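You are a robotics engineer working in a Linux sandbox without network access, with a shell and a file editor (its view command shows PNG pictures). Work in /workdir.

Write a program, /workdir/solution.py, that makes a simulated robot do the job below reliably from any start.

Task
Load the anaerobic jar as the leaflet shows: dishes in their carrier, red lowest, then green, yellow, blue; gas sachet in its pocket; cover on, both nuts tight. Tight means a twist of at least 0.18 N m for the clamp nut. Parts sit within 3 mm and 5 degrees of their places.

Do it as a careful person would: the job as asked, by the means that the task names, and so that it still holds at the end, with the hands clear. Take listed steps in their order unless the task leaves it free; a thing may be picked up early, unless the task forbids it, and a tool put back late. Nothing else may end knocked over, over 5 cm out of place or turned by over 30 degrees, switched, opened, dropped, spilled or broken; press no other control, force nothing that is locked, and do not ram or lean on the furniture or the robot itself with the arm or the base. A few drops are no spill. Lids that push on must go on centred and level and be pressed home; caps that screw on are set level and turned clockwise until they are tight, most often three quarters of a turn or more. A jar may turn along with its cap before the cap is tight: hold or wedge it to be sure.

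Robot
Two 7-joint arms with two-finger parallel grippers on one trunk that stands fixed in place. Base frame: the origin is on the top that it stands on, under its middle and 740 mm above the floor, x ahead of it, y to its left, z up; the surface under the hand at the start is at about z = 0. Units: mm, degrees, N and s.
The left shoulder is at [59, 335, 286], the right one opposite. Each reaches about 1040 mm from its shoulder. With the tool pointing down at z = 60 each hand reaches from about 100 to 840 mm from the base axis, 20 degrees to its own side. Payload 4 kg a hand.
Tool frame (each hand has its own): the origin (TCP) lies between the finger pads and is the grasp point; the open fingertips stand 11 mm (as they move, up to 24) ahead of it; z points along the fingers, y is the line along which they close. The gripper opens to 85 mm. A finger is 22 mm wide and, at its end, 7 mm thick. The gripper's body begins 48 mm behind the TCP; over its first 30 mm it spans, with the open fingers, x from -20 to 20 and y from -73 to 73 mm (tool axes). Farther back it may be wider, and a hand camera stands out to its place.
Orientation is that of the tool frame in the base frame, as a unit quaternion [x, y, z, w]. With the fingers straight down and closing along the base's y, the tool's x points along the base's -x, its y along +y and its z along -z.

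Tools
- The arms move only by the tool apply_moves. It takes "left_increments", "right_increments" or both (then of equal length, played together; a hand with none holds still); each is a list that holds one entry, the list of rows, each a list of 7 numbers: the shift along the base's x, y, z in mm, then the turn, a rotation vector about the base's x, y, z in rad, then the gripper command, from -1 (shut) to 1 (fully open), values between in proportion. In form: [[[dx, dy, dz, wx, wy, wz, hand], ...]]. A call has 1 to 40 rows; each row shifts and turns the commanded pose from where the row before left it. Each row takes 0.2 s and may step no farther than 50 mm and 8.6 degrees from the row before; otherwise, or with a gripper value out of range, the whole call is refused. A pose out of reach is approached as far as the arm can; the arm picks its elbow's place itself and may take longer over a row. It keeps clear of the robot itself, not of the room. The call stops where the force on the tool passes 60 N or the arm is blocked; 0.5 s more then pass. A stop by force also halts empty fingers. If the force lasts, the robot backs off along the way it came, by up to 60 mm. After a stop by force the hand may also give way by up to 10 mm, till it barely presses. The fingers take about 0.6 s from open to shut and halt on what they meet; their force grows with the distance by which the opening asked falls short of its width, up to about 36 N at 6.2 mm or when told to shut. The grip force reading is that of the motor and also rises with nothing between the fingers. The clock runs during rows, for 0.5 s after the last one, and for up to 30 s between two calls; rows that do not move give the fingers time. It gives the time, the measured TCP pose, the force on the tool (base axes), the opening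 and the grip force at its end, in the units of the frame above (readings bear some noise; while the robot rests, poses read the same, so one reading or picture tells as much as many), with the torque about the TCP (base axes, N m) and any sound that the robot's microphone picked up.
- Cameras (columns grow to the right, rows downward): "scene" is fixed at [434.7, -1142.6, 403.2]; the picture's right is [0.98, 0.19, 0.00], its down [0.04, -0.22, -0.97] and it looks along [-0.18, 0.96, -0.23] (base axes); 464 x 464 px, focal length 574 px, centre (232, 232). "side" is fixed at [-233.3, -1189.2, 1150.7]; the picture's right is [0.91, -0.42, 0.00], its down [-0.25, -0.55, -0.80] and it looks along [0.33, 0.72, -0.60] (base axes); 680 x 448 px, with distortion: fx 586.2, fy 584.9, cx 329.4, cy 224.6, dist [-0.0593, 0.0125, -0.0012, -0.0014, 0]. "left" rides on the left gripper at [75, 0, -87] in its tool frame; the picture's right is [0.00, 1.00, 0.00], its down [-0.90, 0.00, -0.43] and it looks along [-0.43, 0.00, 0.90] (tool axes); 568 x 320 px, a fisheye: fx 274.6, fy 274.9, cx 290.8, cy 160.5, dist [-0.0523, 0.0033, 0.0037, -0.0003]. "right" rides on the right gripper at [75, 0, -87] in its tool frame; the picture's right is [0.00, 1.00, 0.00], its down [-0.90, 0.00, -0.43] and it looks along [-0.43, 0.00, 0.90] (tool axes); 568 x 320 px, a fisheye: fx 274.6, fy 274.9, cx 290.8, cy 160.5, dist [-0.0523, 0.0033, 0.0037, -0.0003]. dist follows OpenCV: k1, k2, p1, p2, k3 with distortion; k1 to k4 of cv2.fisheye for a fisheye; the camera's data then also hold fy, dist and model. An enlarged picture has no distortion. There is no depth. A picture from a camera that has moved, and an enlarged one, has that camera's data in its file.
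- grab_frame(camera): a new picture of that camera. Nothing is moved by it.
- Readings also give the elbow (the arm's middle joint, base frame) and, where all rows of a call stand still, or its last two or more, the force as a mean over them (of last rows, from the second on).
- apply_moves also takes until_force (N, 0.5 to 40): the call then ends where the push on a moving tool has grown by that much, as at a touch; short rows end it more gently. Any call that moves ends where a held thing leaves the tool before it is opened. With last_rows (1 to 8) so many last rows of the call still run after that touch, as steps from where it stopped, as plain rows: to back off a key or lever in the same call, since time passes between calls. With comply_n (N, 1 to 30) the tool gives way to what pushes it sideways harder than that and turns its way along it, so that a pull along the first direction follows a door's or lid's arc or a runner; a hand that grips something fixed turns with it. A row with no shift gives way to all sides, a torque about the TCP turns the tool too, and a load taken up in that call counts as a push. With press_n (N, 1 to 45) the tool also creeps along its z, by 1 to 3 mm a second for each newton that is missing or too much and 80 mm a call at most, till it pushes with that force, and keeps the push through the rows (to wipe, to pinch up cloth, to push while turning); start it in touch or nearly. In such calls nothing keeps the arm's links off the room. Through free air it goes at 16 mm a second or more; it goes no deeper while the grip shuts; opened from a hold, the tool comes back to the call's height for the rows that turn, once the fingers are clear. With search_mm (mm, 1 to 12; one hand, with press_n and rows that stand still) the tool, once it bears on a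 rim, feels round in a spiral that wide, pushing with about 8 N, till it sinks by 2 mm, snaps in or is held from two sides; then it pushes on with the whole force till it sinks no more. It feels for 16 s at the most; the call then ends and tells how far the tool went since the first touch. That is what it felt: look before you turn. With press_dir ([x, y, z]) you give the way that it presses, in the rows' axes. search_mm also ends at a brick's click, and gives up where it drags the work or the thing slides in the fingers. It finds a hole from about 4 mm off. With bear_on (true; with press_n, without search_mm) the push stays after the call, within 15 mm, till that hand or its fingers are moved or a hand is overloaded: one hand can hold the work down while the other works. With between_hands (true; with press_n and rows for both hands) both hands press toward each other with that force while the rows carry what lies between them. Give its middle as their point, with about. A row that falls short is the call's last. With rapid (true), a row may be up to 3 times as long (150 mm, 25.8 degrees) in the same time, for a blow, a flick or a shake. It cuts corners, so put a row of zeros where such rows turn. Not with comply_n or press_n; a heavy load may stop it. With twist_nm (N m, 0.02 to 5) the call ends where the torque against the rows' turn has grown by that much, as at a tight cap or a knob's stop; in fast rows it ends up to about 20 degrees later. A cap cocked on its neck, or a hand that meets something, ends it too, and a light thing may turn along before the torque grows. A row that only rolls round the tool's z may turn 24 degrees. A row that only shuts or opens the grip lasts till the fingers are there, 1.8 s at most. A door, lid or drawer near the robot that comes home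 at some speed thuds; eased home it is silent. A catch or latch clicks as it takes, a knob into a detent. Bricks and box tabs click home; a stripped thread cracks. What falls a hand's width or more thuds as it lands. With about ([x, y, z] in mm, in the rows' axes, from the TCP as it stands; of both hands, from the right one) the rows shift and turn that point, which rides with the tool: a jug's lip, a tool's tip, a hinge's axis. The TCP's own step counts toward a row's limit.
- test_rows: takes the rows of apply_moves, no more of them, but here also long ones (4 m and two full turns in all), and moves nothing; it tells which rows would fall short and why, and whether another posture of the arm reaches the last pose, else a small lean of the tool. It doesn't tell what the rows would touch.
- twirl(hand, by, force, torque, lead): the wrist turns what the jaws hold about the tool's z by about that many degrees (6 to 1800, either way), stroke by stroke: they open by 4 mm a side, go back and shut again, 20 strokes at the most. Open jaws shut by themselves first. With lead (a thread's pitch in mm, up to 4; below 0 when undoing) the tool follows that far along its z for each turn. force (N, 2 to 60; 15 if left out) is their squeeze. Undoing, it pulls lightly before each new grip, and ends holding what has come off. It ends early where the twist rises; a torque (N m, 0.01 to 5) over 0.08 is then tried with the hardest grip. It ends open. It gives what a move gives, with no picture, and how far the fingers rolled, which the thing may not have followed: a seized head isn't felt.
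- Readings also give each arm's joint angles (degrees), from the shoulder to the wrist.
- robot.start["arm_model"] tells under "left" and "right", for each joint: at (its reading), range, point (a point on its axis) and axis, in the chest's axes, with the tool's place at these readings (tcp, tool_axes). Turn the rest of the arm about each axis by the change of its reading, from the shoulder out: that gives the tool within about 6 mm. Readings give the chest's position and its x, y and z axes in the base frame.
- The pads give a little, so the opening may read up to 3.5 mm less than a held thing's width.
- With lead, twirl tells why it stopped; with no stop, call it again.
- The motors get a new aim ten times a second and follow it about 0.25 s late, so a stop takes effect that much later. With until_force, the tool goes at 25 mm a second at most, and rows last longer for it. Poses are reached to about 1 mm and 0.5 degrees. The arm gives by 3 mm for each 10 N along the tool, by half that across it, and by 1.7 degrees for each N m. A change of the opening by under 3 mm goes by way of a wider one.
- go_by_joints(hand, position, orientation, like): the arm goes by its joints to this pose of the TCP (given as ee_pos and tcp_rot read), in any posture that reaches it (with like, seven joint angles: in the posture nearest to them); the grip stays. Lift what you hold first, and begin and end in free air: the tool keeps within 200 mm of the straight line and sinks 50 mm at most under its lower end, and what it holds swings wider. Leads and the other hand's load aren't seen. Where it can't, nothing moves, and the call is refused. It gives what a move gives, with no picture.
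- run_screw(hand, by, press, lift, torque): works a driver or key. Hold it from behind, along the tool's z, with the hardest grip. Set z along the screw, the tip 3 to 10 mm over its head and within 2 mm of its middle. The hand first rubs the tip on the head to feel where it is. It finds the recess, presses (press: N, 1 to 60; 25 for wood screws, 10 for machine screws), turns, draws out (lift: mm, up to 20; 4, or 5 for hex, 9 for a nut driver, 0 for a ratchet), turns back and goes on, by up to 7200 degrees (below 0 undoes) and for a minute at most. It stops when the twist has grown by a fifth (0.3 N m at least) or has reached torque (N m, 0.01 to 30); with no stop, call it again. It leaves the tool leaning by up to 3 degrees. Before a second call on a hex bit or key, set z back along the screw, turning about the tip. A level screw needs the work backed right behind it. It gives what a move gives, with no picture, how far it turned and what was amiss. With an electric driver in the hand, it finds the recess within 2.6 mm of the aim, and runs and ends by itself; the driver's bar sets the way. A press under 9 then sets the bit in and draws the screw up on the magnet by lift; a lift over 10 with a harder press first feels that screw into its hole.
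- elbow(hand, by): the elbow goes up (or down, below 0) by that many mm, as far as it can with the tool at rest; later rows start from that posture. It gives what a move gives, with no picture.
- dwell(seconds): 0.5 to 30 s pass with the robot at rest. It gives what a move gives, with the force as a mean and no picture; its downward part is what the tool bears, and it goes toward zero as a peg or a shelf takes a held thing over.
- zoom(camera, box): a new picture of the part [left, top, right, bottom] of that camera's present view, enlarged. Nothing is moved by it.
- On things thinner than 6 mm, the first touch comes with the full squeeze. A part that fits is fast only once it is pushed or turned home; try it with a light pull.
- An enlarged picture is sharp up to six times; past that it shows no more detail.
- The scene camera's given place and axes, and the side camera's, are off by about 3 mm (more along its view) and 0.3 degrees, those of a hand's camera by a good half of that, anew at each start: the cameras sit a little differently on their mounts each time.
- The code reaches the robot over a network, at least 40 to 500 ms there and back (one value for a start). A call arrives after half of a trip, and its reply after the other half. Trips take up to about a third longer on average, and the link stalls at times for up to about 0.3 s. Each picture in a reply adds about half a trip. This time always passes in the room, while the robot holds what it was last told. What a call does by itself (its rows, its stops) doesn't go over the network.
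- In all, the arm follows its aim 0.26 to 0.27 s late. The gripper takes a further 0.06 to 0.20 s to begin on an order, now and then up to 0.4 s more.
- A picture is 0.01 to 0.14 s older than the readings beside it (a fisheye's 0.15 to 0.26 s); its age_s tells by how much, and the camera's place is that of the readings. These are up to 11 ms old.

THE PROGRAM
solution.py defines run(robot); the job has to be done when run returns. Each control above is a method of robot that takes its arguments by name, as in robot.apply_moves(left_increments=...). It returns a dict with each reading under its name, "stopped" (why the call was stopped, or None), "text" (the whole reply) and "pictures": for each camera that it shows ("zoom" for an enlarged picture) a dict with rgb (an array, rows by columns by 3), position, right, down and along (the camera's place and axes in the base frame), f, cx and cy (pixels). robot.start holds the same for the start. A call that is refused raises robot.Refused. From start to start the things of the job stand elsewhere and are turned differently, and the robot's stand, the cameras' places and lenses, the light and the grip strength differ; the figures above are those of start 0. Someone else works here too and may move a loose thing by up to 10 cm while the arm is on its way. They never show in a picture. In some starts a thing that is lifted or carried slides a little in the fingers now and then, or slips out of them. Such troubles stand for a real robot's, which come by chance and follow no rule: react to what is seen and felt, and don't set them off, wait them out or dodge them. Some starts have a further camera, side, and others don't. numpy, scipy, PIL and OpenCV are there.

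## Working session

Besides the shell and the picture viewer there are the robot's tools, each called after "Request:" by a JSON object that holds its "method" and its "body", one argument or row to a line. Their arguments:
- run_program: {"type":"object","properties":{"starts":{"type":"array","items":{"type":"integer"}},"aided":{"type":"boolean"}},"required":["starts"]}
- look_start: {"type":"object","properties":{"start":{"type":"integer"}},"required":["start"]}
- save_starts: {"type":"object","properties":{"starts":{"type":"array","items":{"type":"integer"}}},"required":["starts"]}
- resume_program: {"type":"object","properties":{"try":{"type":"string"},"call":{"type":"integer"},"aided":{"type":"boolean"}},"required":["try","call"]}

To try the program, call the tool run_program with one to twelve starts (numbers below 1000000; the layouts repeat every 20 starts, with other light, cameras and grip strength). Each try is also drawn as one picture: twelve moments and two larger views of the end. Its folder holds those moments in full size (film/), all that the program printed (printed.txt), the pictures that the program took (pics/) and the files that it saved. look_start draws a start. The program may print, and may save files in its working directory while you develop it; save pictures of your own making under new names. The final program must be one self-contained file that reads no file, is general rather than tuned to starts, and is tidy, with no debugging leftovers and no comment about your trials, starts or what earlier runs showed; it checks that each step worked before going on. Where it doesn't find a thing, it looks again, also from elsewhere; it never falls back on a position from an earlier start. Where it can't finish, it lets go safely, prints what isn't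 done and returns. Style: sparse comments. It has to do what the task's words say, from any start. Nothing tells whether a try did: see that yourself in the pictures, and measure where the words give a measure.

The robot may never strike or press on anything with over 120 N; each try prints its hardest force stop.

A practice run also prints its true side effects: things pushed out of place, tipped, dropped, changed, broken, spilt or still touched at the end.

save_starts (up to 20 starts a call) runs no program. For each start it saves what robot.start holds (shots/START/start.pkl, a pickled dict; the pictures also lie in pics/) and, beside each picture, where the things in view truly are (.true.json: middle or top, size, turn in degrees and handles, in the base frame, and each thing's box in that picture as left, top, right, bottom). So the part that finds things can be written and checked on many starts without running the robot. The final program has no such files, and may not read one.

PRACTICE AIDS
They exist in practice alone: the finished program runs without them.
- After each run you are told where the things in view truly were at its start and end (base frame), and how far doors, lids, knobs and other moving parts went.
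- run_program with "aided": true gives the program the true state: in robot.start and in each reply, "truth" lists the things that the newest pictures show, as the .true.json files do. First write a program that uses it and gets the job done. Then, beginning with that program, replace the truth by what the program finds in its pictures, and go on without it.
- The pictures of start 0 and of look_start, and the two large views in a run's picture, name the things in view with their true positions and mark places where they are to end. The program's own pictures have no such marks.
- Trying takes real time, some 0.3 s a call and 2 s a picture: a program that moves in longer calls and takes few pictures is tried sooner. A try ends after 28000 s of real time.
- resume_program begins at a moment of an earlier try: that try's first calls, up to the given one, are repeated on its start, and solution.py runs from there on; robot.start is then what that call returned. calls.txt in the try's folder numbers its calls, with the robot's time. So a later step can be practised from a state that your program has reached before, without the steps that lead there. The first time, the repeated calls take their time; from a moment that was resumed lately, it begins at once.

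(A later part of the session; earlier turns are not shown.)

```bash
cd /workdir/dev; cat parts/30_parts.py parts/40_arm.py
```

```text
# ---------------------------------------------------------------- the parts

STUD_X, STUD_TOP, RIM, SEAT_Y, POCKET_Y, JAR_FLOOR = 83.0, 138.0, 118.0, -14.2, 39.0, 8.0
DISH_RADIUS, DISH_HEIGHT, TRAY, SACHET_FOOT, COVER_PLATE = 28.5, 15.0, 3.0, 5.0, 9.0
YELLOWER = np.array([0.5, 0.0, -0.5])
TINTS = {"red": (0.7, -0.35, -0.35), "green": (-0.6, 0.7, -0.1), "yellow": (0.4, 0.3, -0.7), "blue": (-0.65, -0.05, 0.7)}


def jar_edges(eye):
    studs = np.vstack([flanks(np.array([x, 0.0]), 3.0, 122, STUD_TOP - 1.5, eye) for x in (STUD_X, -STUD_X)])
    lug = np.vstack([line((74, 12, 115.5), (92, 12, 115.5), (0, 1, 0)), line((74, -12, 115.5), (92, -12, 115.5), (0, -1, 0)),
                     line((94, -10, 115.5), (94, 10, 115.5), (1, 0, 0))])
    return marked((arc(64.9, RIM, spacing=5), REDDER), (arc(67.8, RIM, spacing=5), -REDDER),
                  (outline(half_turned(lug), 110, eye), LIGHTER), (studs, ANY),
                  (far_side(arc(39.4, 13.5, (0, SEAT_Y)), eye), DARKER),
                  (far_side(rectangle(-25, 25, 30.5, 47.6, 60), eye), DARKER))


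def cover_edges(eye, ears=(STUD_X, -STUD_X)):
    groups = [(half_turned(arc(72, COVER_PLATE, start=16, end=164, spacing=4)), ANY),
              (far_side(arc(13.9, 34, spacing=2.5), eye), LIGHTER),
              (near_side(half_turned(arc(6.7, 11.5, (0, 52), spacing=1.5)), eye), -YELLOWER)]
    for x in ears:
        heading = 0 if x > 0 else 180
        groups += [(arc(11.8, COVER_PLATE, (x, 0), heading - 75, heading + 75, 1.5), ANY),
                   (near_side(arc(3.8, COVER_PLATE, (x, 0), spacing=1), eye), LIGHTER)]
    return marked(*groups)


def carrier_edges(eye):
    rods = np.vstack([flanks(np.array([x, -18.0]), 1.95, 10, 62, eye) for x in (26, -26)])
    return marked((arc(33.9, 2.5, start=110, end=430), ANY), (rods, ANY),
                  (outline(rectangle(-10.6, 10.6, 29.7, 40.6, 99, 2, 1), 79.5, eye), LIGHTER))


def dish_edges(tint, labelled, eye):
    band, rise = arc(28.45, 12.05, spacing=2.5), unit(eye)[2]
    groups = [(outline(band, 3.2, eye), -tint)]
    if rise > 0.3:
        groups.append((near_side(band, eye)[::2], ANY))
    if rise < -0.3:
        groups.append((arc(26.6, 0.8, spacing=1.5), -tint))
    if labelled:
        groups.append((rectangle(-15, 15, -16.5, -5.5, 15.4, 1, 1.3), -tint))
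    return marked(*groups)


def sachet_edges(eye, lowest=0.0):
    face = 3.3 * np.sign(eye[1])
    bands = [line((-16, face, z), (16, face, z), (0, 0, way)) for z, way in ((88.7, 1), (80, -1), (15.2, 1), (6.55, -1))
             if z > lowest and abs(eye[1]) > 15]
    sides = [flanks(np.array(corner), 2.0, max(lowest, 4), 90, eye)
             for corner in itertools.product((17.9, -17.9), (1.05, -1.05))]
    sides = [side[(side[:, 3:5] * corner >= 0).all(1)] for side, corner in zip(sides, itertools.product((1, -1), (1, -1)))]
    ends = outline(rectangle(-19.5, 19.5, -3.55, 3.55, 94.7, 2, 1), 1.2, eye)
    return marked((ends[ends[:, 2] > lowest], ANY), (np.vstack(sides), ANY), *[(band, -YELLOWER) for band in bands])


def nut_edges(eye):
    angles = np.radians(np.arange(25) * 15)
    corners = np.column_stack([np.cos(angles), np.sin(angles)]) * np.where(np.arange(25) % 2, 12.55, 13.65)[:, None]
    star = np.vstack([line((*a, 16.3), (*b, 16.3), (b[1] - a[1], a[0] - b[0], 0), 1.2)
                      for a, b in zip(corners, corners[1:])])
    groups, rise = [(outline(star, 6.1, eye), -REDDER)], unit(eye - [0, 0, 8])[2]
    if rise > 0.45:
        groups.append((arc(3.37, 16.8, spacing=0.7), LIGHTER))
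    if abs(rise) < 0.7:
        groups.append((flanks(np.zeros(2), 13.4, 7, 15.5, eye, 0.8), -REDDER))
    if rise < 0.3:
        boss = arc(7.7, 0.1, spacing=1.2)
        groups += [(boss, ANY), (arc(4.3, 0, spacing=0.9), LIGHTER)] if rise < -0.3 else [(near_side(boss, eye), ANY)]
    return marked(*groups)


def stud_edges(eye):
    sides = [flanks(np.zeros(2), 2.97, 1, 8.5, eye, 1.0)] if np.hypot(*eye[:2]) > 12 else []
    return marked((np.vstack([*sides, arc(1.96, 10.5, spacing=0.6), far_side(arc(2.97, 9, spacing=0.6), eye)]), ANY))


def moved_edges(shape, offset, eye):
    edges = shape(carry(inverse(offset), eye))
    edges[:, :9] = (edges[:, :9].reshape(-1, 3, 3) @ offset[:3, :3].T).reshape(-1, 9)
    edges[:, :3] += offset[:3, 3]
    return edges


def past_stack(edges, top, eye):
    """The edges that a stack of dishes of this height does not hide."""
    points = edges[:, :3]
    shares = np.clip((top - points[:, 2:]) / (eye[2] - points[:, 2:]), 0, 1) * np.linspace(0.1, 1, 8)
    rays = points[:, None, :2] + shares[..., None] * (eye - points)[:, None, :2]
    return edges[(np.linalg.norm(rays, axis=2) > DISH_RADIUS + 0.5).all(1)]


def drum(radius, top, centre=(0, 0), inner=0.0):
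    """Points on the side and the top of an upright cylinder or tube."""
    side = [arc(radius, z, centre, spacing=7)[:, :3] for z in np.arange(top, 0, -12)]
    return np.vstack(side + [arc(r, top, centre, spacing=7)[:, :3] for r in np.arange(inner, radius, 10)])


def block(half_x, y0, y1, z0, z1):
    return box_points((-half_x, y0, z0), (half_x, y1, z1), 8)


class Grip:
    """The tool's pose on a part, from the point where the fingertips come to lie."""

    def __init__(self, tips, yaw, pitch, width, cost=0.0):
        x, y, z = tips
        lift = 11 * abs(np.sin(np.radians(pitch))) if z < 10 else 0.0
        self.pose = tool(x, y, z + lift, yaw, pitch) @ place(z=-tip_ahead(width))
        self.width, self.pitch, self.cost = width, pitch, cost + abs(pitch) / 150

    def moved(self, by):
        grip = copy.copy(self)
        grip.pose = by @ self.pose
        return grip


class Kind:
    """A sort of part.

    edges: what close pictures show of it; solid: points on its surface; period: the turn after which it
    looks the same; signs: rings (shade, z, inner and outer radius, bad and good share) that wide pictures show.
    """

    lie = np.eye(4)

    def __init__(self, edges, solid, period, signs=(), grips=()):
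        self.edges, self.solid, self.period, self.signs, self.grips = edges, np.vstack(solid), period, signs, grips
        self.radius, self.height = np.linalg.norm(self.solid[:, :2], axis=1).max(), self.solid[:, 2].max()


class Fallen(Kind):
    """A sort of part that has tumbled to the pose lie; a quarter turn about y leaves it as the kind righted.

    For that turn the fingers reach to tips_x and down to tips_z.
    """

    def __init__(self, upright, lie, righted, period, signs, width, tips_x, tips_z=1.5):
        grips = [Grip((0, 0, tips_z), yaw, pitch, width) for yaw in (0, 180) for pitch in PITCHES]
        edges = functools.partial(moved_edges, upright.edges, lie)
        super().__init__(edges, [carry(lie, upright.solid)], period, signs, grips)
        self.lie, self.righted, self.quarter = lie, righted, lie @ inverse(righted.lie)
        self.tipping = [Grip((tips_x + 11 * np.cos(np.radians(pitch)), 0, tips_z), yaw, pitch, width, -0.3)
                        for yaw, pitch in ((0, 55), (180, -35))]


def round_grips(yaws, z, width, cost=0.0):
    """Grips on a round part; the more the fingers lean, the farther they reach past its middle."""
    return [Grip(carry(place(yaw=yaw), (-pitch / 6, 0, z)), yaw, pitch, width, cost)
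            for yaw in yaws for pitch in (*PITCHES, 42, -42)]


PITCHES = (0, 14, -14, 28, -28)
STUDS = [(STUD_X, 0), (-STUD_X, 0)]
JAR = Kind(jar_edges, [drum(72, RIM, inner=58), *[drum(13, 116, at) for at in STUDS],
                       *[drum(3, STUD_TOP, at) for at in STUDS]], 360,
           [("red", RIM, 64, 69, 0.05, 0.5), ("red", RIM, 50, 58, 0.25, 0), ("plain", JAR_FLOOR, 0, 55, 0, 0.5)])
CARRIER = Kind(carrier_edges, [drum(34, TRAY), drum(1.8, 65, (26, -17.8)), drum(1.8, 65, (-26, -17.8)),
                               block(6, 29.5, 32.5, 0, 80), block(10.5, 29.7, 40.4, 80, 100)], 360,
               [("plain", TRAY, 0, 32, 0.3, 1), ("dark", TRAY, 0, 30, 0.9, 0.2), ("bench", 0, 39, 47, 0.2, 0.9),
                ("dark", 92, 29, 41, -0.02, 0.06)],
               [Grip((0, 35, 82), yaw, pitch, 11) for yaw in (0, 180) for pitch in PITCHES]
               + [Grip((0, 35, 82), yaw, pitch, 21, 0.45) for yaw in (90, -90) for pitch in PITCHES])
DISH_GRIPS = [Grip((0, 6, 4), yaw, 0, 57) for yaw in (90, -90)] + round_grips(range(0, 360, 30), 4, 57, 0.05)
SACHET = Kind(sachet_edges, [block(20, -4, 4, 0, 95)], 180,
              [("bench", 70, 0, 6, 0.7, 0.1), ("bench", 25, 0, 6, 0.7, 0.1), ("bench", 0, 26, 40, 0.3, 0.8)],
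              [Grip((0, -6, 83), yaw, pitch, 40) for yaw in (90, -90) for pitch in PITCHES])
FLAT_SACHET = Fallen(SACHET, place(-47.5, 0, 3.8) @ turn([0, 90, 0]) @ place(yaw=90), SACHET, 360,
                     [("bench", 8, 0, 18, 0.5, 0.05), ("bench", 8, 28, 44, 0.95, 0.65), ("bench", 8, 53, 62, 0.6, 0.95)],
                     width=40, tips_x=12)
SACHET_TITLE = box_points((19, -12, 8), (27, 12, 8), 1)
STAND = Kind(None, [block(35, -25, 25, 0, 4), block(26, -10, 10, 4, 30)], 180,
             [("dark", 4, 0, 28, 0.1, 0.7), ("bench", 0, 48, 58, 0.2, 0.9)])
COVER = Kind(cover_edges, [drum(72, COVER_PLATE), drum(14, 36), drum(7, 21, (0, 52)), drum(7, 21, (0, -52)),
                           *[drum(12, COVER_PLATE, at) for at in STUDS]], 180,
             [("plain", COVER_PLATE, 20, 68, 0.4, 1), ("dark", 30, 0, 12, 0, 0.7), ("bench", COVER_PLATE, 80, 90, 0, 0.9)],
             [Grip((0, 0, 14), side + off, pitch, 28, abs(off) / 300) for side in (90, -90) for off in (0, 25, -25)
              for pitch in PITCHES[:3]])
STUD = Kind(stud_edges, [drum(3, 11)], 360)
NUT = Kind(nut_edges, [drum(13, 17)], 30, [("red", 15, 0, 12, 0.1, 0.9), ("bench", 15, 19, 28, 0.1, 0.8)],
           round_grips(range(15, 360, 30), 6, 25))
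NUT_ON_SIDE = Fallen(NUT, place(-8.4, 0, 12.6) @ turn([0, 90, 0]) @ place(yaw=15), NUT, 360, NUT.signs, 25, -6.9)
NUT_ON_HEAD = Fallen(NUT, place(z=16.5) @ turn([0, 180, 0]) @ place(yaw=15), NUT_ON_SIDE, 30, NUT.signs, 25, -11.5)
NUT_SEAT, NUT_GRIP, NUT_OPENING, LAST_STROKE = RIM + COVER_PLATE, NUT.grips[0].pose[2, 3], 36.0, 80.0


def dish_kinds(colour):
    """A dish upright, on its edge and on its head."""
    signs = [(colour, 13, 0, 27, 0.03, 0.9), ("bench", 13, 36, 44, 0.1, 0.9)]
    upright, plain = (Kind(functools.partial(dish_edges, np.array(TINTS[colour]), labelled),
                           [drum(DISH_RADIUS, DISH_HEIGHT)], 360, signs, DISH_GRIPS) for labelled in (True, False))
    on_edge = Fallen(plain, place(-DISH_HEIGHT / 2, 0, DISH_RADIUS) @ turn([0, 90, 0]), upright, 360, signs, 57, -6, 22)
    return upright, on_edge, Fallen(plain, place(z=DISH_HEIGHT) @ turn([0, 180, 0]), on_edge, 30, signs, 57, -14)


class Part:
    """A thing of the job; it rides with its holder, which is another part, an arm or None for the bench."""

    def __init__(self, name, *kinds):
        self.name, self.kinds, self.kind, self.holder, self.offset = name, kinds, kinds[0], None, None
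        self.grip, self.lost, self.seated, self.handled, self.failures = None, True, False, False, 0

    @property
    def guises(self):
        """The ways that it may lie."""
        return self.kinds if self.lost and self.handled else [self.kind]

    @property
    def pose(self):
        return self.offset if self.holder is None else self.holder.pose @ self.offset

    def seen_at(self, pose):
        self.offset = pose if self.holder is None else inverse(self.holder.pose) @ pose

    def pass_to(self, holder):
        pose, self.holder = self.pose, holder
        self.seen_at(pose)

    def rides_on(self, other):
        return self is other or self.holder is other or (isinstance(self.holder, Part) and self.holder.rides_on(other))

    def root(self):
        return self.holder.root() if isinstance(self.holder, Part) else self

    def twins(self, pose):
        return [pose @ place(yaw=yaw) for yaw in range(0, 360, self.kind.period)]


class Berth:
    """Where a part belongs: its seats in the receiver, and how far above them its guides begin."""

    def __init__(self, part, receiver, seats, grips, mouth, push):
        self.part, self.receiver, self.seats, self.grips, self.mouth, self.push = part, receiver, seats, grips, mouth, push

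    def miss(self):
        """The part's pose against the nearest seat."""
        return min((inverse(seat) @ self.part.offset for seat in self.seats), key=lambda pose: np.linalg.norm(pose[:3, 3]))

    def is_met(self):
        miss = self.miss()
        note("seated", self.part.name, miss)  #dev
        return bool(np.linalg.norm(miss[:2, 3]) < 2.8 and abs(wrap(yaw_of(miss), self.part.kind.period)) < 4.5)


# ---------------------------------------------------------------- arms

FULL_OPENING, STRIDE, SPIN = 85.0, 45.0, 8.4
ELBOW_OUT = 440.0


class Arm:
    def __init__(self, link, side):
        self.link, self.side = link, side
        self.outward = 1 if side == "left" else -1
        model = link.reply["arm_model"][side]
        joints = np.array(model["point"]) + link.reply["chest position"]
        self.shoulder = np.array([*joints[0, :2], joints[1, 2]])
        self.upper = np.linalg.norm(joints[3] - self.shoulder)
        self.fore = np.linalg.norm(joints[5] - joints[3])
        self.hand = np.linalg.norm(np.subtract(model["tcp"], model["point"][5]))
        self.mount = np.zeros(6)
        self.grip = 1.0
        self.first_view = View(link.reply["pictures"][side], self.mount, self.pose, self.opening)
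        self.rest = tool(280, 400 * self.outward, 400, 180)
        self.calibrated = False

    def reading(self, name):
        return np.array(self.link.state[f"{self.side}_{name}"], float)

    @property
    def pose(self):
        pose = place(*self.reading("ee_pos"))
        pose[:3, :3] = Rotation.from_quat(self.reading("tcp_rot")).as_matrix()
        return pose

    @property
    def opening(self):
        return float(self.reading("width"))

    @property
    def twist(self):
        """The torque against a clockwise turn."""
        return float(self.reading("wrist_torque")[2])

    def posture(self, pose):
        """With the elbow up: the elbow and wrist points; the angles of shoulder, elbow, wrist and roll."""
        axis = pose[:3, 2]
        wrist = pose[:3, 3] - self.hand * axis
        dx, dy, dz = wrist - self.shoulder
        out = np.hypot(dx, dy) + 1e-9
        cosine = (out ** 2 + dz ** 2 - self.upper ** 2 - self.fore ** 2) / (2 * self.upper * self.fore)
        bend = np.arccos(np.clip(cosine, -1, 1))
        lean = np.arctan2(out, dz) - np.arctan2(self.fore * np.sin(bend), self.upper + self.fore * np.cos(bend))
        elbow = self.shoulder + self.upper * np.array([np.sin(lean) * dx / out, np.sin(lean) * dy / out, np.cos(lean)])
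        fore = unit(wrist - elbow)
        across = np.array([-dy, dx, 0.0]) / out
        hinge = np.cross(fore, axis)
        hinge = hinge * np.sign(hinge @ across) + 0.05 * across
        roll = np.arctan2(hinge @ pose[:3, 0], -hinge @ pose[:3, 1])
        flex = np.arccos(np.clip(fore @ axis, -1, 1))
        return elbow, wrist, *np.degrees([lean, bend, flex, roll])

    def skeleton(self, pose):
        """Points along the middle of the arm and the hand, and out to the camera."""
        elbow, wrist = self.posture(pose)[:2]
        palm, camera = carry(pose, [(0, 0, -70), (60, 0, -110)])
        return np.vstack([np.linspace(a, b, 8) for a, b in ((camera, palm), (palm, wrist), (wrist, elbow))])

    def roll(self, pose):
        return self.posture(pose)[-1]

    def leeway(self, pose):
        """From 0 (too near to the other hand at rest) to 1."""
        points = carry(pose, [(0, 0, -100), (0, 0, -self.hand)])[:, :2]
        return ramp(np.linalg.norm(points - self.rest[:2, 3] * [1, -1], axis=1).min(), 195, 250)

    def reach(self, pose):
        """From 0 (out of reach) to 1 (all joints well inside their ranges)."""
        _, wrist, _, bend, flex, roll = self.posture(pose)
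        out = wrist[:2] - self.shoulder[:2]
        bearing = np.degrees(np.arctan2(out[1], out[0])) * self.outward
        return float(min(ramp(bend, 143.5, 137), ramp(bend, 18, 40), ramp(flex, 114, 102), ramp(abs(roll), 170, 115),
                         ramp(np.linalg.norm(out), 150, 220), ramp(bearing, -125, -105), ramp(bearing, 75, 50),
                         self.leeway(pose)))

    def poise(self, pose):
        """For a steep pose, from 0 (the wrist would flip, or the elbow swing out towards the room) to 1."""
        elbow, wrist = self.posture(pose)[:2]
        across = unit(np.cross([0, 0, 1], wrist - self.shoulder))
        inward = np.cross(unit(wrist - elbow), pose[:3, 2]) @ across
        return min(ramp(inward, 0.2, 0.5), ramp(pose[:3, 2] @ across * self.outward, -0.3, 0.0))

    def drawn_in(self, pose):
        """The pose brought in towards the shoulder, clear of the far side of the bench."""
        out = pose[:2, 3] - self.shoulder[:2]
        return place(*(-unit(out) * max(0.0, np.linalg.norm(out) - 420))) @ pose

    def sweep(self, start, end):
        """Poses from start to end round the arm's base, the wrist rolling the way that it can."""
        ends = []
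        for pose in (start, end):
            x, y = pose[:2, 3] - self.shoulder[:2]
            lean = Rotation.from_matrix((inverse(tool(0, 0, 0, yaw_of(pose))) @ pose)[:3, :3]).as_rotvec(degrees=True)
            bearing = np.degrees(np.arctan2(y, x))
            roll = self.roll(pose)
            roll += wrap(yaw_of(pose) - bearing + 180 - roll)
            ends.append(np.array([np.hypot(x, y), bearing, pose[2, 3], roll + bearing - 180, *lean]))
        change = ends[1] - ends[0]
        length = np.linalg.norm([change[0], np.radians(change[1]) * max(ends[0][0], ends[1][0]), change[2]])
        count = int(max(length / STRIDE, np.linalg.norm(change[3:]) / SPIN) * 1.05) + 1
        poses = []
        for out, bearing, z, yaw, *lean in np.linspace(*ends, count + 1):
            x, y = self.shoulder[:2] + out * np.array([np.cos(np.radians(bearing)), np.sin(np.radians(bearing))])
            poses.append(tool(x, y, z, yaw) @ turn(lean))
        return poses

    def rows(self, poses, step, spin):
        """Rows through the poses, slowing down at the ends and at corners."""
        poses = [self.pose, *poses]
        legs = [np.r_[b[:3, 3] - a[:3, 3], turn_between(a, b)] for a, b in zip(poses, poses[1:])]
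        legs = [leg for leg in legs if np.abs(leg).max() > 0.02] or [np.zeros(6)]
        rows = []
        for before, leg, after in zip([None, *legs], legs, [*legs[1:], None]):
            size = max(np.linalg.norm(leg[:3]) / step, np.linalg.norm(leg[3:]) / spin)
            shares = np.ones(max(1, int(np.ceil(size))))
            if np.linalg.norm(leg[:3]) > 12 < step:
                if before is None or unit(before[:3]) @ unit(leg[:3]) < 0.7:
                    shares = np.r_[0.4, shares]
                if after is None or unit(after[:3]) @ unit(leg[:3]) < 0.7:
                    shares = np.r_[shares, 0.5, 0.2]
            rows += [np.r_[leg[:3], np.radians(leg[3:])] * share for share in shares / shares.sum()]
        return [[*map(float, row), self.grip] for row in rows]

    def still(self, count):
        return [[0.0] * 6 + [self.grip]] * count

    def play(self, rows, **options):
        for first in range(0, len(rows), 40):
            reply = self.link.call("apply_moves", **{f"{self.side}_increments": [rows[first:first + 40]]}, **options)
            if reply["stopped"]:
                return reply["stopped"]
        return None

    def follow(self, poses, step=STRIDE, pause=0, **options):
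        """Goes through the poses; returns why it stopped short, if it did."""
        return self.play(self.rows(poses, step, SPIN) + self.still(pause), **options)

    def can_follow(self, poses):
        rows = self.rows(poses[::-(len(poses) // 20 + 1)][::-1], 1e4, 1e4)
        return "every row is in reach" in self.link.call("test_rows", **{f"{self.side}_increments": [rows]})

    def settle(self, pose, within=0.5, tries=4):
        for _ in range(tries):
            off = pose[:3, 3] - self.pose[:3, 3]
            if np.linalg.norm(off * [1, 1, 0.5]) < within and np.linalg.norm(turn_between(self.pose, pose)) < 0.3:
                return
            self.follow([pose], step=10)

    def ask_opening(self, opening):
        self.grip = float(np.clip(2 * opening / FULL_OPENING - 1, -1, 1))

    def set_opening(self, opening):
        self.ask_opening(opening)
        self.play(self.still(1))

    def spin(self, by, step, sink=0.0, **options):
        """Rolls the upright tool clockwise by so many degrees; returns why it stopped short, if it did."""
        count = max(1, int(np.ceil(abs(by) / step)))
        return self.play([[0.0, 0.0, -sink / count, 0.0, 0.0, -float(np.radians(by)) / count, self.grip]] * count, **options)

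    def raise_elbow(self, slack):
        """Brings the elbow back up if it has swung aside, where it might meet the room."""
        off = self.reading("elbow") - self.posture(self.pose)[0]
        too_far_out = self.outward * self.reading("elbow")[1] > ELBOW_OUT - 55 and self.outward * off[1] > 40
        if (np.linalg.norm(off) > slack or too_far_out) and abs(self.roll(self.pose)) < 135:
            self.link.call("elbow", hand=self.side, by=200)
            note("   elbow", self.side, off, "->", self.reading("elbow") - self.posture(self.pose)[0], "roll", self.roll(self.pose))  #dev

    def safe_count(self, way):
        """How many poses may pass before the elbow is checked; an upright upper arm swings aside fast."""
        out = self.outward * (self.reading("elbow") - self.posture(self.pose)[0])[1]
        for count, pose in enumerate(way[:14]):
            elbow, _, lean = self.posture(pose)[:3]
            out += 24 if lean < 12 or is_steep(pose) else 8
            if count >= 3 and (out + self.outward * elbow[1] > ELBOW_OUT or (count >= 6 and is_steep(pose))):
                return count
        return 14

    def unwind(self):
        """Goes to the rest pose by the joints, into the posture with the elbow up."""
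        _, _, lean, bend, flex, roll = self.posture(self.rest)
        self.link.call("go_by_joints", hand=self.side, position=self.rest[:3, 3].tolist(),
                       orientation=Rotation.from_matrix(self.rest[:3, :3]).as_quat().tolist(),
                       like=[0.0, float(lean), 0.0, float(bend), 0.0, float(flex), float(-self.outward * roll)])


class Link:
    """Passes calls to the robot and keeps its latest readings."""

    def __init__(self, robot):
        self.robot, self.reply, self.state = robot, robot.start, dict(robot.start)
        note.link = self  #dev

    def call(self, name, **arguments):
        try:
            self.reply = getattr(self.robot, name)(**arguments)
        except self.robot.Refused as refusal:
            raise Trouble(f"{name} was refused: {refusal}") from None
        self.state.update(self.reply)
        self.count = getattr(self, "count", 0) + 1  #dev
        self.shots = getattr(self, "shots", 0) + (name in ("zoom", "grab_frame"))  #dev
        if self.reply.get("stopped"): note("   STOP", name, self.reply["stopped"][:110])  #dev
        for k in self.reply:  #dev
            if "sound" in k or "heard" in k: note("   SOUND", k, self.reply[k])  #dev
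        return self.reply
```

```bash
cd /workdir/dev; cat parts/45_survey.py parts/50_plan.py
```

```text
# ---------------------------------------------------------------- the bench from above

SHADES = ("bench", "red", "green", "yellow", "blue", "plain", "dark", "printed")
ROBOT_COLUMNS = [((0, 0), 45), ((60, 332), 55), ((60, -332), 55)]
CHARTED_HEIGHT = 330.0


def shades(view):
    """For each pixel, from 0 to 1, how much it has of each shade; colours are taken against the bench's."""
    logs = np.log(cv2.GaussianBlur(view.rgb, (0, 0), 0.7) + 8)
    pixels = view.project(box_points((120, -400, 0), (520, 450, 0), 15))
    logs -= np.median(view.sample(pixels, logs)[view.sees(pixels)], axis=0)
    warm, cool, light = logs[..., 0] - logs[..., 1], logs[..., 2] - logs[..., 1], logs.mean(-1)
    colours = [ramp(np.hypot(warm, cool), 0.13, 0.08) * ramp(light, -1.1, -0.9),
               ramp(warm, 0.2, 0.4) * ramp(cool, -0.45, -0.3), ramp(warm, 0.05, -0.08) * ramp(cool, -0.12, -0.22),
               ramp(warm, 0.05, 0.15) * ramp(cool, -0.22, -0.4), ramp(cool, 0.05, 0.14)]
    plain = 1 - np.max(colours, axis=0)
    grain = cv2.GaussianBlur(np.abs(light - cv2.GaussianBlur(light, (0, 0), 3)), (0, 0), 6)
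    return np.dstack([*colours, plain, plain * ramp(light, -0.3, -0.6), plain * ramp(grain, 0.02, 0.04)]).astype(np.float32)


class Chart:
    """Wide pictures of the bench, laid over each other at any height."""

    CELL = 3.0

    def __init__(self, views):
        self.layers = [(view, shades(view)) for view in views]
        self.cells = np.stack(np.mgrid[0:720:self.CELL, -540:630:self.CELL, 0:1], -1)[:, :, 0]
        self.levels = {}

    def votes(self, points):
        """How many pictures show each point, and how many of them in each shade."""
        seen, total = 0, 0
        for view, image in self.layers:
            pixels = view.project(points)
            sees = view.sees(pixels)[..., None]
            seen, total = seen + sees, total + sees * view.sample(pixels, image)
        return seen, total

    def ring(self, shade, z, inner, outer):
        """Round every cell, the share of a ring at that height that has the shade."""
        if z not in self.levels:
            seen, total = self.votes(self.cells + [0, 0, z])
            self.levels[z] = total / np.maximum(seen, 1)
        reach = int(outer / self.CELL) + 1
        radius = np.hypot(*np.mgrid[-reach:reach + 1, -reach:reach + 1]) * self.CELL
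        kernel = (radius >= inner) & (radius <= outer)
        return cv2.filter2D(self.levels[z][..., SHADES.index(shade)], -1, kernel / kernel.sum())

    def candidates(self, signs, lift=0.0):
        """Scores and places where the rings have the shares that the signs ask for, the best first."""
        score = np.prod([0.02 + ramp(self.ring(shade, z + lift, inner, outer), none, full)
                         for shade, z, inner, outer, none, full in signs], axis=0)
        smooth = ndimage.gaussian_filter(score, 1.0)
        peaks = (smooth == ndimage.maximum_filter(smooth, 11)) & (score > 0.04)
        found = [(float(value), place(*cell)) for value, cell in zip(score[peaks], self.cells[peaks])]
        found = [entry for entry in found if all(apart(entry[1], place(*at)) > radius + 12 for at, radius in ROBOT_COLUMNS)]
        return sorted(found, key=lambda entry: -entry[0])

    def surroundings(self, parts):
        """Points on whatever else stands on the bench, as high as the pictures leave room for."""
        cells = self.cells[::3, ::3]
        heights = np.arange(0.0, CHARTED_HEIGHT + 1, 15)
        seen, total = self.votes(cells[:, :, None] + heights[:, None] * [0, 0, 1])
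        solid = np.cumprod(total[..., SHADES.index("bench")] < np.maximum(0.8, 0.3 * seen[..., 0]), axis=2)
        for part in parts:
            solid[np.linalg.norm(cells[..., :2] - part.pose[:2, 3], axis=-1) < part.kind.radius + 12] = 0
        solid[~ndimage.binary_opening(solid[..., 0], np.ones((2, 2)))] = 0
        patches = ndimage.label(solid[..., 0])[0]
        widths = 3 * self.CELL * np.sqrt(np.bincount(patches.ravel()))
        top = np.minimum(15.0 * solid.sum(2), 2.5 * widths[patches])

        # A leaflet leans back from its lower edge.
        printed = total[:, :, 1, SHADES.index("printed")] / np.maximum(seen[:, :, 1, 0], 1) > 0.3
        wide = ndimage.uniform_filter(1.0 * (printed & (top > 0)), 9) > 0.62
        paper = ndimage.binary_dilation(wide, np.ones((3, 3)), iterations=9, mask=top > 0)
        inward = cells[:, :, None, :2] - unit(cells[:, :, None, :2]) * np.arange(0, 200, 9)[:, None]
        index = np.rint((inward - cells[0, 0, :2]) / (3 * self.CELL)).astype(int)
        depth = 9.0 * np.cumprod(top[index[..., 0], index[..., 1]] > 0, axis=2).sum(2)
        top = np.where(paper, np.minimum(top, 1.75 * depth), top)
        self.top, self.paper = top, paper  #dev

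        lowest = ndimage.minimum_filter(top, 3)
        i, j, k = np.nonzero((heights <= top[..., None]) & (heights > lowest[..., None] - 15) & (top[..., None] > 0))
        columns = [drum(radius, CHARTED_HEIGHT, at) for at, radius in ROBOT_COLUMNS]
        return np.vstack([cells[i, j] + heights[k, None] * [0, 0, 1], *columns])
# ---------------------------------------------------------------- planning

CRUISE = 150.0


class Scene:
    """What stands where, and which poses of the hands keep clear of it."""

    def __init__(self, arms):
        self.arms = arms
        self.jar, self.carrier = Part("jar", JAR), Part("carrier", CARRIER)
        self.sachet, self.stand = Part("sachet", SACHET, FLAT_SACHET), Part("sachet stand", STAND)
        self.cover = Part("cover", COVER)
        self.dishes = [Part(f"{colour} dish", *dish_kinds(colour)) for colour in TINTS]
        self.nuts = [Part(name, NUT, NUT_ON_SIDE, NUT_ON_HEAD) for name in ("first nut", "second nut")]
        self.parts = [self.jar, self.cover, *self.dishes, *self.nuts, self.carrier, self.stand, self.sachet]
        self.sachet.holder, self.sachet.offset, self.sachet.lost = self.stand, place(z=SACHET_FOOT), False
        self.surroundings = np.zeros((0, 3))
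        heights = [TRAY + DISH_HEIGHT * k for k in range(len(self.dishes))]
        upright = [grip for grip in NUT.grips if grip.pitch == 0]
        self.berths = {berth.part: berth for berth in (
            *[Berth(dish, self.carrier, [place(z=z)], DISH_GRIPS[:2], 65 - z, 5) for dish, z in zip(self.dishes, heights)],
            Berth(self.carrier, self.jar, [place(0, SEAT_Y, JAR_FLOOR)], CARRIER.grips[:10], 7, 6),
            Berth(self.sachet, self.jar, [place(0, POCKET_Y, JAR_FLOOR)], SACHET.grips, 53, 8),
            Berth(self.cover, self.jar, [place(z=RIM)], COVER.grips, STUD_TOP - RIM, 12),
            *[Berth(nut, self.jar, [place(x, 0, NUT_SEAT) for x, _ in STUDS], upright, STUD_TOP - NUT_SEAT, 3)
              for nut in self.nuts])}

    def free_seats(self, part):
        berth = self.berths[part]
        taken = [nut.offset for nut in self.nuts if nut.seated and nut is not part]
        return [seat for seat in berth.seats if all(apart(seat, offset) > 20 for offset in taken)]

    def goals(self, part):
        return [self.berths[part].receiver.pose @ seat for seat in self.free_seats(part)]

    def perches(self, part):
        """The holders and seats that the part may have fallen into."""
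        if not part.handled:
            return []
        seats = [(self.berths[part].receiver, raised(seat, 5 * (part in self.nuts))) for seat in self.free_seats(part)]
        return seats + [(self.stand, place(z=SACHET_FOOT))] * (part is self.sachet)

    def riders(self, part):
        return [other for other in self.parts if other.holder is part]

    def placed(self):
        """The parts that stand somewhere known and are in no hand."""
        return [part for part in self.parts if part.root().holder is None and part.root().offset is not None]

    def note_place(self, part, pose):
        if part.holder in (self.stand, self.carrier) and (part.holder.lost or part is self.sachet):
            part.holder.seen_at(place(*pose[:2, 3], part.holder.pose[2, 3], yaw_of(pose)))
        part.seen_at(pose)

    def signs(self, part):
        """The ways that the part may look from afar with what lies on it, and how far that is raised."""
        if part is self.stand:
            return [(STAND.signs + SACHET.signs[:len(self.riders(part))], 0.0)]
        tops = [other for other in self.riders(part) if other is self.cover or other in self.dishes]
        return [(tops[-1].kind.signs, tops[-1].offset[2, 3])] if tops else [(kind.signs, 0.0) for kind in part.guises]

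    def held_by(self, arm):
        return next((part for part in self.parts if part.holder is arm), None)

    def shape(self, part):
        """The edges that the part shows as things stand."""
        if part is self.carrier and self.riders(part):
            top = self.riders(part)[-1]

            def edges(eye):
                own = past_stack(carrier_edges(eye), top.offset[2, 3] + 12, eye)
                return np.vstack([own, moved_edges(top.kind.edges, top.offset, eye)]) if top.seated else own
            return edges
        if part is self.jar and self.cover.holder is part:
            nuts = [nut for nut in self.nuts if nut.seated]
            ears = [x for x, _ in STUDS if all(nut.offset[0, 3] * x < 0 for nut in nuts)]

            def edges(eye):
                cover = moved_edges(functools.partial(cover_edges, ears=ears), place(z=RIM), eye)
                return np.vstack([cover, *[moved_edges(nut_edges, nut.offset, eye)[::3] for nut in nuts]])
            return edges
        if part is self.sachet and isinstance(part.holder, Part):
            return functools.partial(sachet_edges, lowest=30 if part.holder is self.stand else 60)
        return part.kind.edges

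    def obstacles(self, arm=None, without=None, close=None):
        """Points, each with the margin to keep from it; the hand may come right up to the part called close."""
        groups = [(self.surroundings, 12.0)]
        for part in self.placed():
            if not (without and part.rides_on(without)):
                groups.append((carry(part.pose, part.kind.solid), 1.0 if close and part.rides_on(close) else 6.0))
        for other in self.arms:
            if arm and other is not arm:
                groups.append((carry(other.rest, np.vstack([box_points(*box, 30) for box in hand_boxes(60)])), 35.0))
        return np.vstack([np.column_stack([points, np.full(len(points), margin)]) for points, margin in groups])


def room_round(boxes, pose, obstacles):
    local = (obstacles[:, :3] - pose[:3, 3]) @ pose[:3, :3]
    near = np.hypot(local[:, 0], local[:, 1]) < 165
    low, high = np.array(boxes).transpose(1, 0, 2)[:, :, None]
    outside = np.maximum(low - local[near], local[near] - high)
    distance = np.linalg.norm(np.maximum(outside, 0), axis=2) + np.minimum(outside.max(2), 0)
    return float(np.min(distance - obstacles[near, 3], initial=25.0))


def clearance(pose, opening, obstacles, load=None):
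    """The least room round the hand and its load, beyond the margins."""
    room = room_round(hand_boxes(opening), pose, obstacles)
    if load:
        room = min(room, room_round([(load.kind.solid.min(0), load.kind.solid.max(0))], pose @ load.offset, obstacles))
    return room


def rate(arm, pose, opening, obstacles, load=None):
    """How good a working pose is, up to 1; at 0 or below it cannot be used."""
    reach = min(arm.reach(pose), arm.reach(at_height(pose, max(pose[2, 3], CRUISE + 30))))
    if reach <= 0:
        return -1.0
    room = clearance(pose, opening, obstacles, load)
    return 0.2 + 0.65 * reach + 0.15 * ramp(room, 0, 15) if room > 0 else -1.0


def is_barred(arm, pose, barred):
    return any(arm is other and apart(pose, bad) < 15 and np.linalg.norm(turn_between(pose, bad)) < 10
               for other, bad in barred)


def last_stroke(middle):
    """The first, middle and last pose that a tightening stroke may take."""
    return [middle @ place(yaw=way * (LAST_STROKE / 2 + 5)) for way in (-1, 0, 1)]


def pair_hands(scene, nut, barred):
    """The arm that turns the nut and its pose mid-stroke; the arm that holds the cover down and its pose."""
    obstacles, cover = scene.obstacles(close=scene.jar), scene.cover.pose
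    spots = [spot for spot in arc(50, COVER_PLATE, spacing=26)[:, :3] if apart(cover @ place(*spot), nut.pose) > 95]
    presses = [cover @ Grip(spot, yaw, pitch, 0).pose for spot in spots for yaw in range(0, 360, 30) for pitch in (-20, -35)]
    grips = [tool(*nut.pose[:2, 3], NUT_SEAT + NUT_GRIP, yaw) for yaw in range(0, 360, 30)]
    best, score = None, 0.0
    for arm, helper in itertools.permutations(scene.arms):
        holds = [(rate(helper, raised(press, 3), 0, obstacles), press, cKDTree(helper.skeleton(press)))
                 for press in presses if not is_barred(helper, press, barred)]
        for grip in (grip for grip in grips if not is_barred(arm, grip, barred)):
            stroke = last_stroke(grip)
            ease = min(rate(arm, pose, NUT_OPENING, obstacles) for pose in stroke)
            body = np.vstack([arm.skeleton(pose) for pose in stroke])
            for hold, press, other in (entry for entry in holds if min(ease, entry[0]) > 0):
                gap = ramp(other.query(body)[0].min(), 135, 190)
                worth = min(ease, hold, gap) + 0.1 * (ease + hold + gap)
                if worth > score and gap > 0:
                    best, score = (arm, grip, helper, press), worth
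                    pair_hands.info = np.round([ease, hold, gap], 2)  #dev
    if best is None:
        raise Cramped(f"the hands have no room to tighten the {nut.name}")
    note("pair_hands", pair_hands.info)  #dev
    return best


class Move:
    def __init__(self, score, arm=None, grip=None, source=None, goal=None):
        self.score, self.arm, self.grip, self.source, self.goal = score, arm, grip, source, goal


class Planner:
    """Chooses the arm and the grip for a move, and a stop on the bench where no single grip does it."""

    def __init__(self, scene, part, receiver=None, barred=()):
        self.scene, self.part, self.barred = scene, part, barred
        self.loose = {arm: scene.obstacles(arm, part, part.holder) for arm in scene.arms}
        self.tight = {arm: scene.obstacles(arm, part, receiver) for arm in scene.arms}
        self.known = {}

    def rated(self, arm, pose, opening, obstacles):
        if is_barred(arm, pose, self.barred):
            return -1.0
        key = (arm.side, opening, obstacles is self.loose, *np.round(pose[:3].ravel(), 2))
            poise = arm.poise(pose) if is_steep(pose) else 1.0
            self.known[key] = min(rate(arm, pose, opening, obstacles[arm]), 0.4 + 0.6 * poise) if poise else -1.0

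    def takes(self, source, grips):
        for arm, grip, twin in itertools.product(self.scene.arms, grips, self.part.twins(source)):
            score = self.rated(arm, twin @ grip.pose, grip.width + 18, self.loose)
            if score > 0:
                yield Move(score, arm, grip, twin)

    def ends(self, goals, grips):
        """The arms and grips that can set the part down, each with the goal that suits it best."""
        options = [max((Move(self.rated(arm, goal @ grip.pose, grip.width + 6, self.tight), arm, grip, goal=goal)
                        for goal in goals), key=lambda move: move.score, default=Move(-1.0))
                   for arm in self.scene.arms for grip in grips]
        return [option for option in options if option.score > 0]

    def direct(self, source, ends):
        moves = [Move(-1.0)]
        for end, twin in itertools.product(ends, self.part.twins(source)):
            score = self.rated(end.arm, twin @ end.grip.pose, end.grip.width + 18, self.loose)
            if score > 0:
                worth = min(score, end.score) + 0.1 * (score + end.score - 2) - end.grip.cost
                moves.append(Move(worth, end.arm, end.grip, twin, end.goal))
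        return max(moves, key=lambda move: move.score)

    def free_spots(self):
        """Poses on the bench with room round them, the handiest first."""
        obstacles = self.scene.obstacles(without=self.part)
        spots = box_points((160, -300, 0), (560, 400, 0), 20)[:, :2]
        room = cKDTree(obstacles[:, :2]).query(spots)[0] - self.part.kind.radius
        worth = np.minimum(room, 70) - np.linalg.norm(spots - self.part.pose[:2, 3], axis=1) / 15
        chosen = []
        for k in np.argsort(-worth):
            if room[k] > 25 and all(np.linalg.norm(spots[k] - other) > 55 for other in chosen):
                chosen.append(spots[k])
        return [place(x, y, 0, yaw) for x, y in chosen for yaw in range(0, 360, 30)]

    def by_way_of(self, onward, takes=None):
        """The best move to a free spot, given how well things go on from there."""
        source = self.part.pose
        if takes is None:
            takes = sorted(self.takes(source, self.part.kind.grips), key=lambda move: move.grip.cost - move.score)
        takes = [move for arm in self.scene.arms for move in [take for take in takes if take.arm is arm][:4]]
        best = Move(-1.0)
        for count, spot in enumerate(self.free_spots()):
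            if count >= 200 and best.score > 0.45:
                break
            ahead = onward(spot)
            for take in takes if ahead > best.score else ():
                there = self.rated(take.arm, spot @ take.grip.pose, take.grip.width + 10, self.loose)
                first = min(take.score, there) - take.grip.cost
                score = min(first, ahead) + 0.1 * (first + ahead - 2) - apart(spot, source) / 4000
                if min(there, ahead) > 0 and score > best.score:
                    best = Move(score, take.arm, take.grip, take.source, spot)
        return best
```

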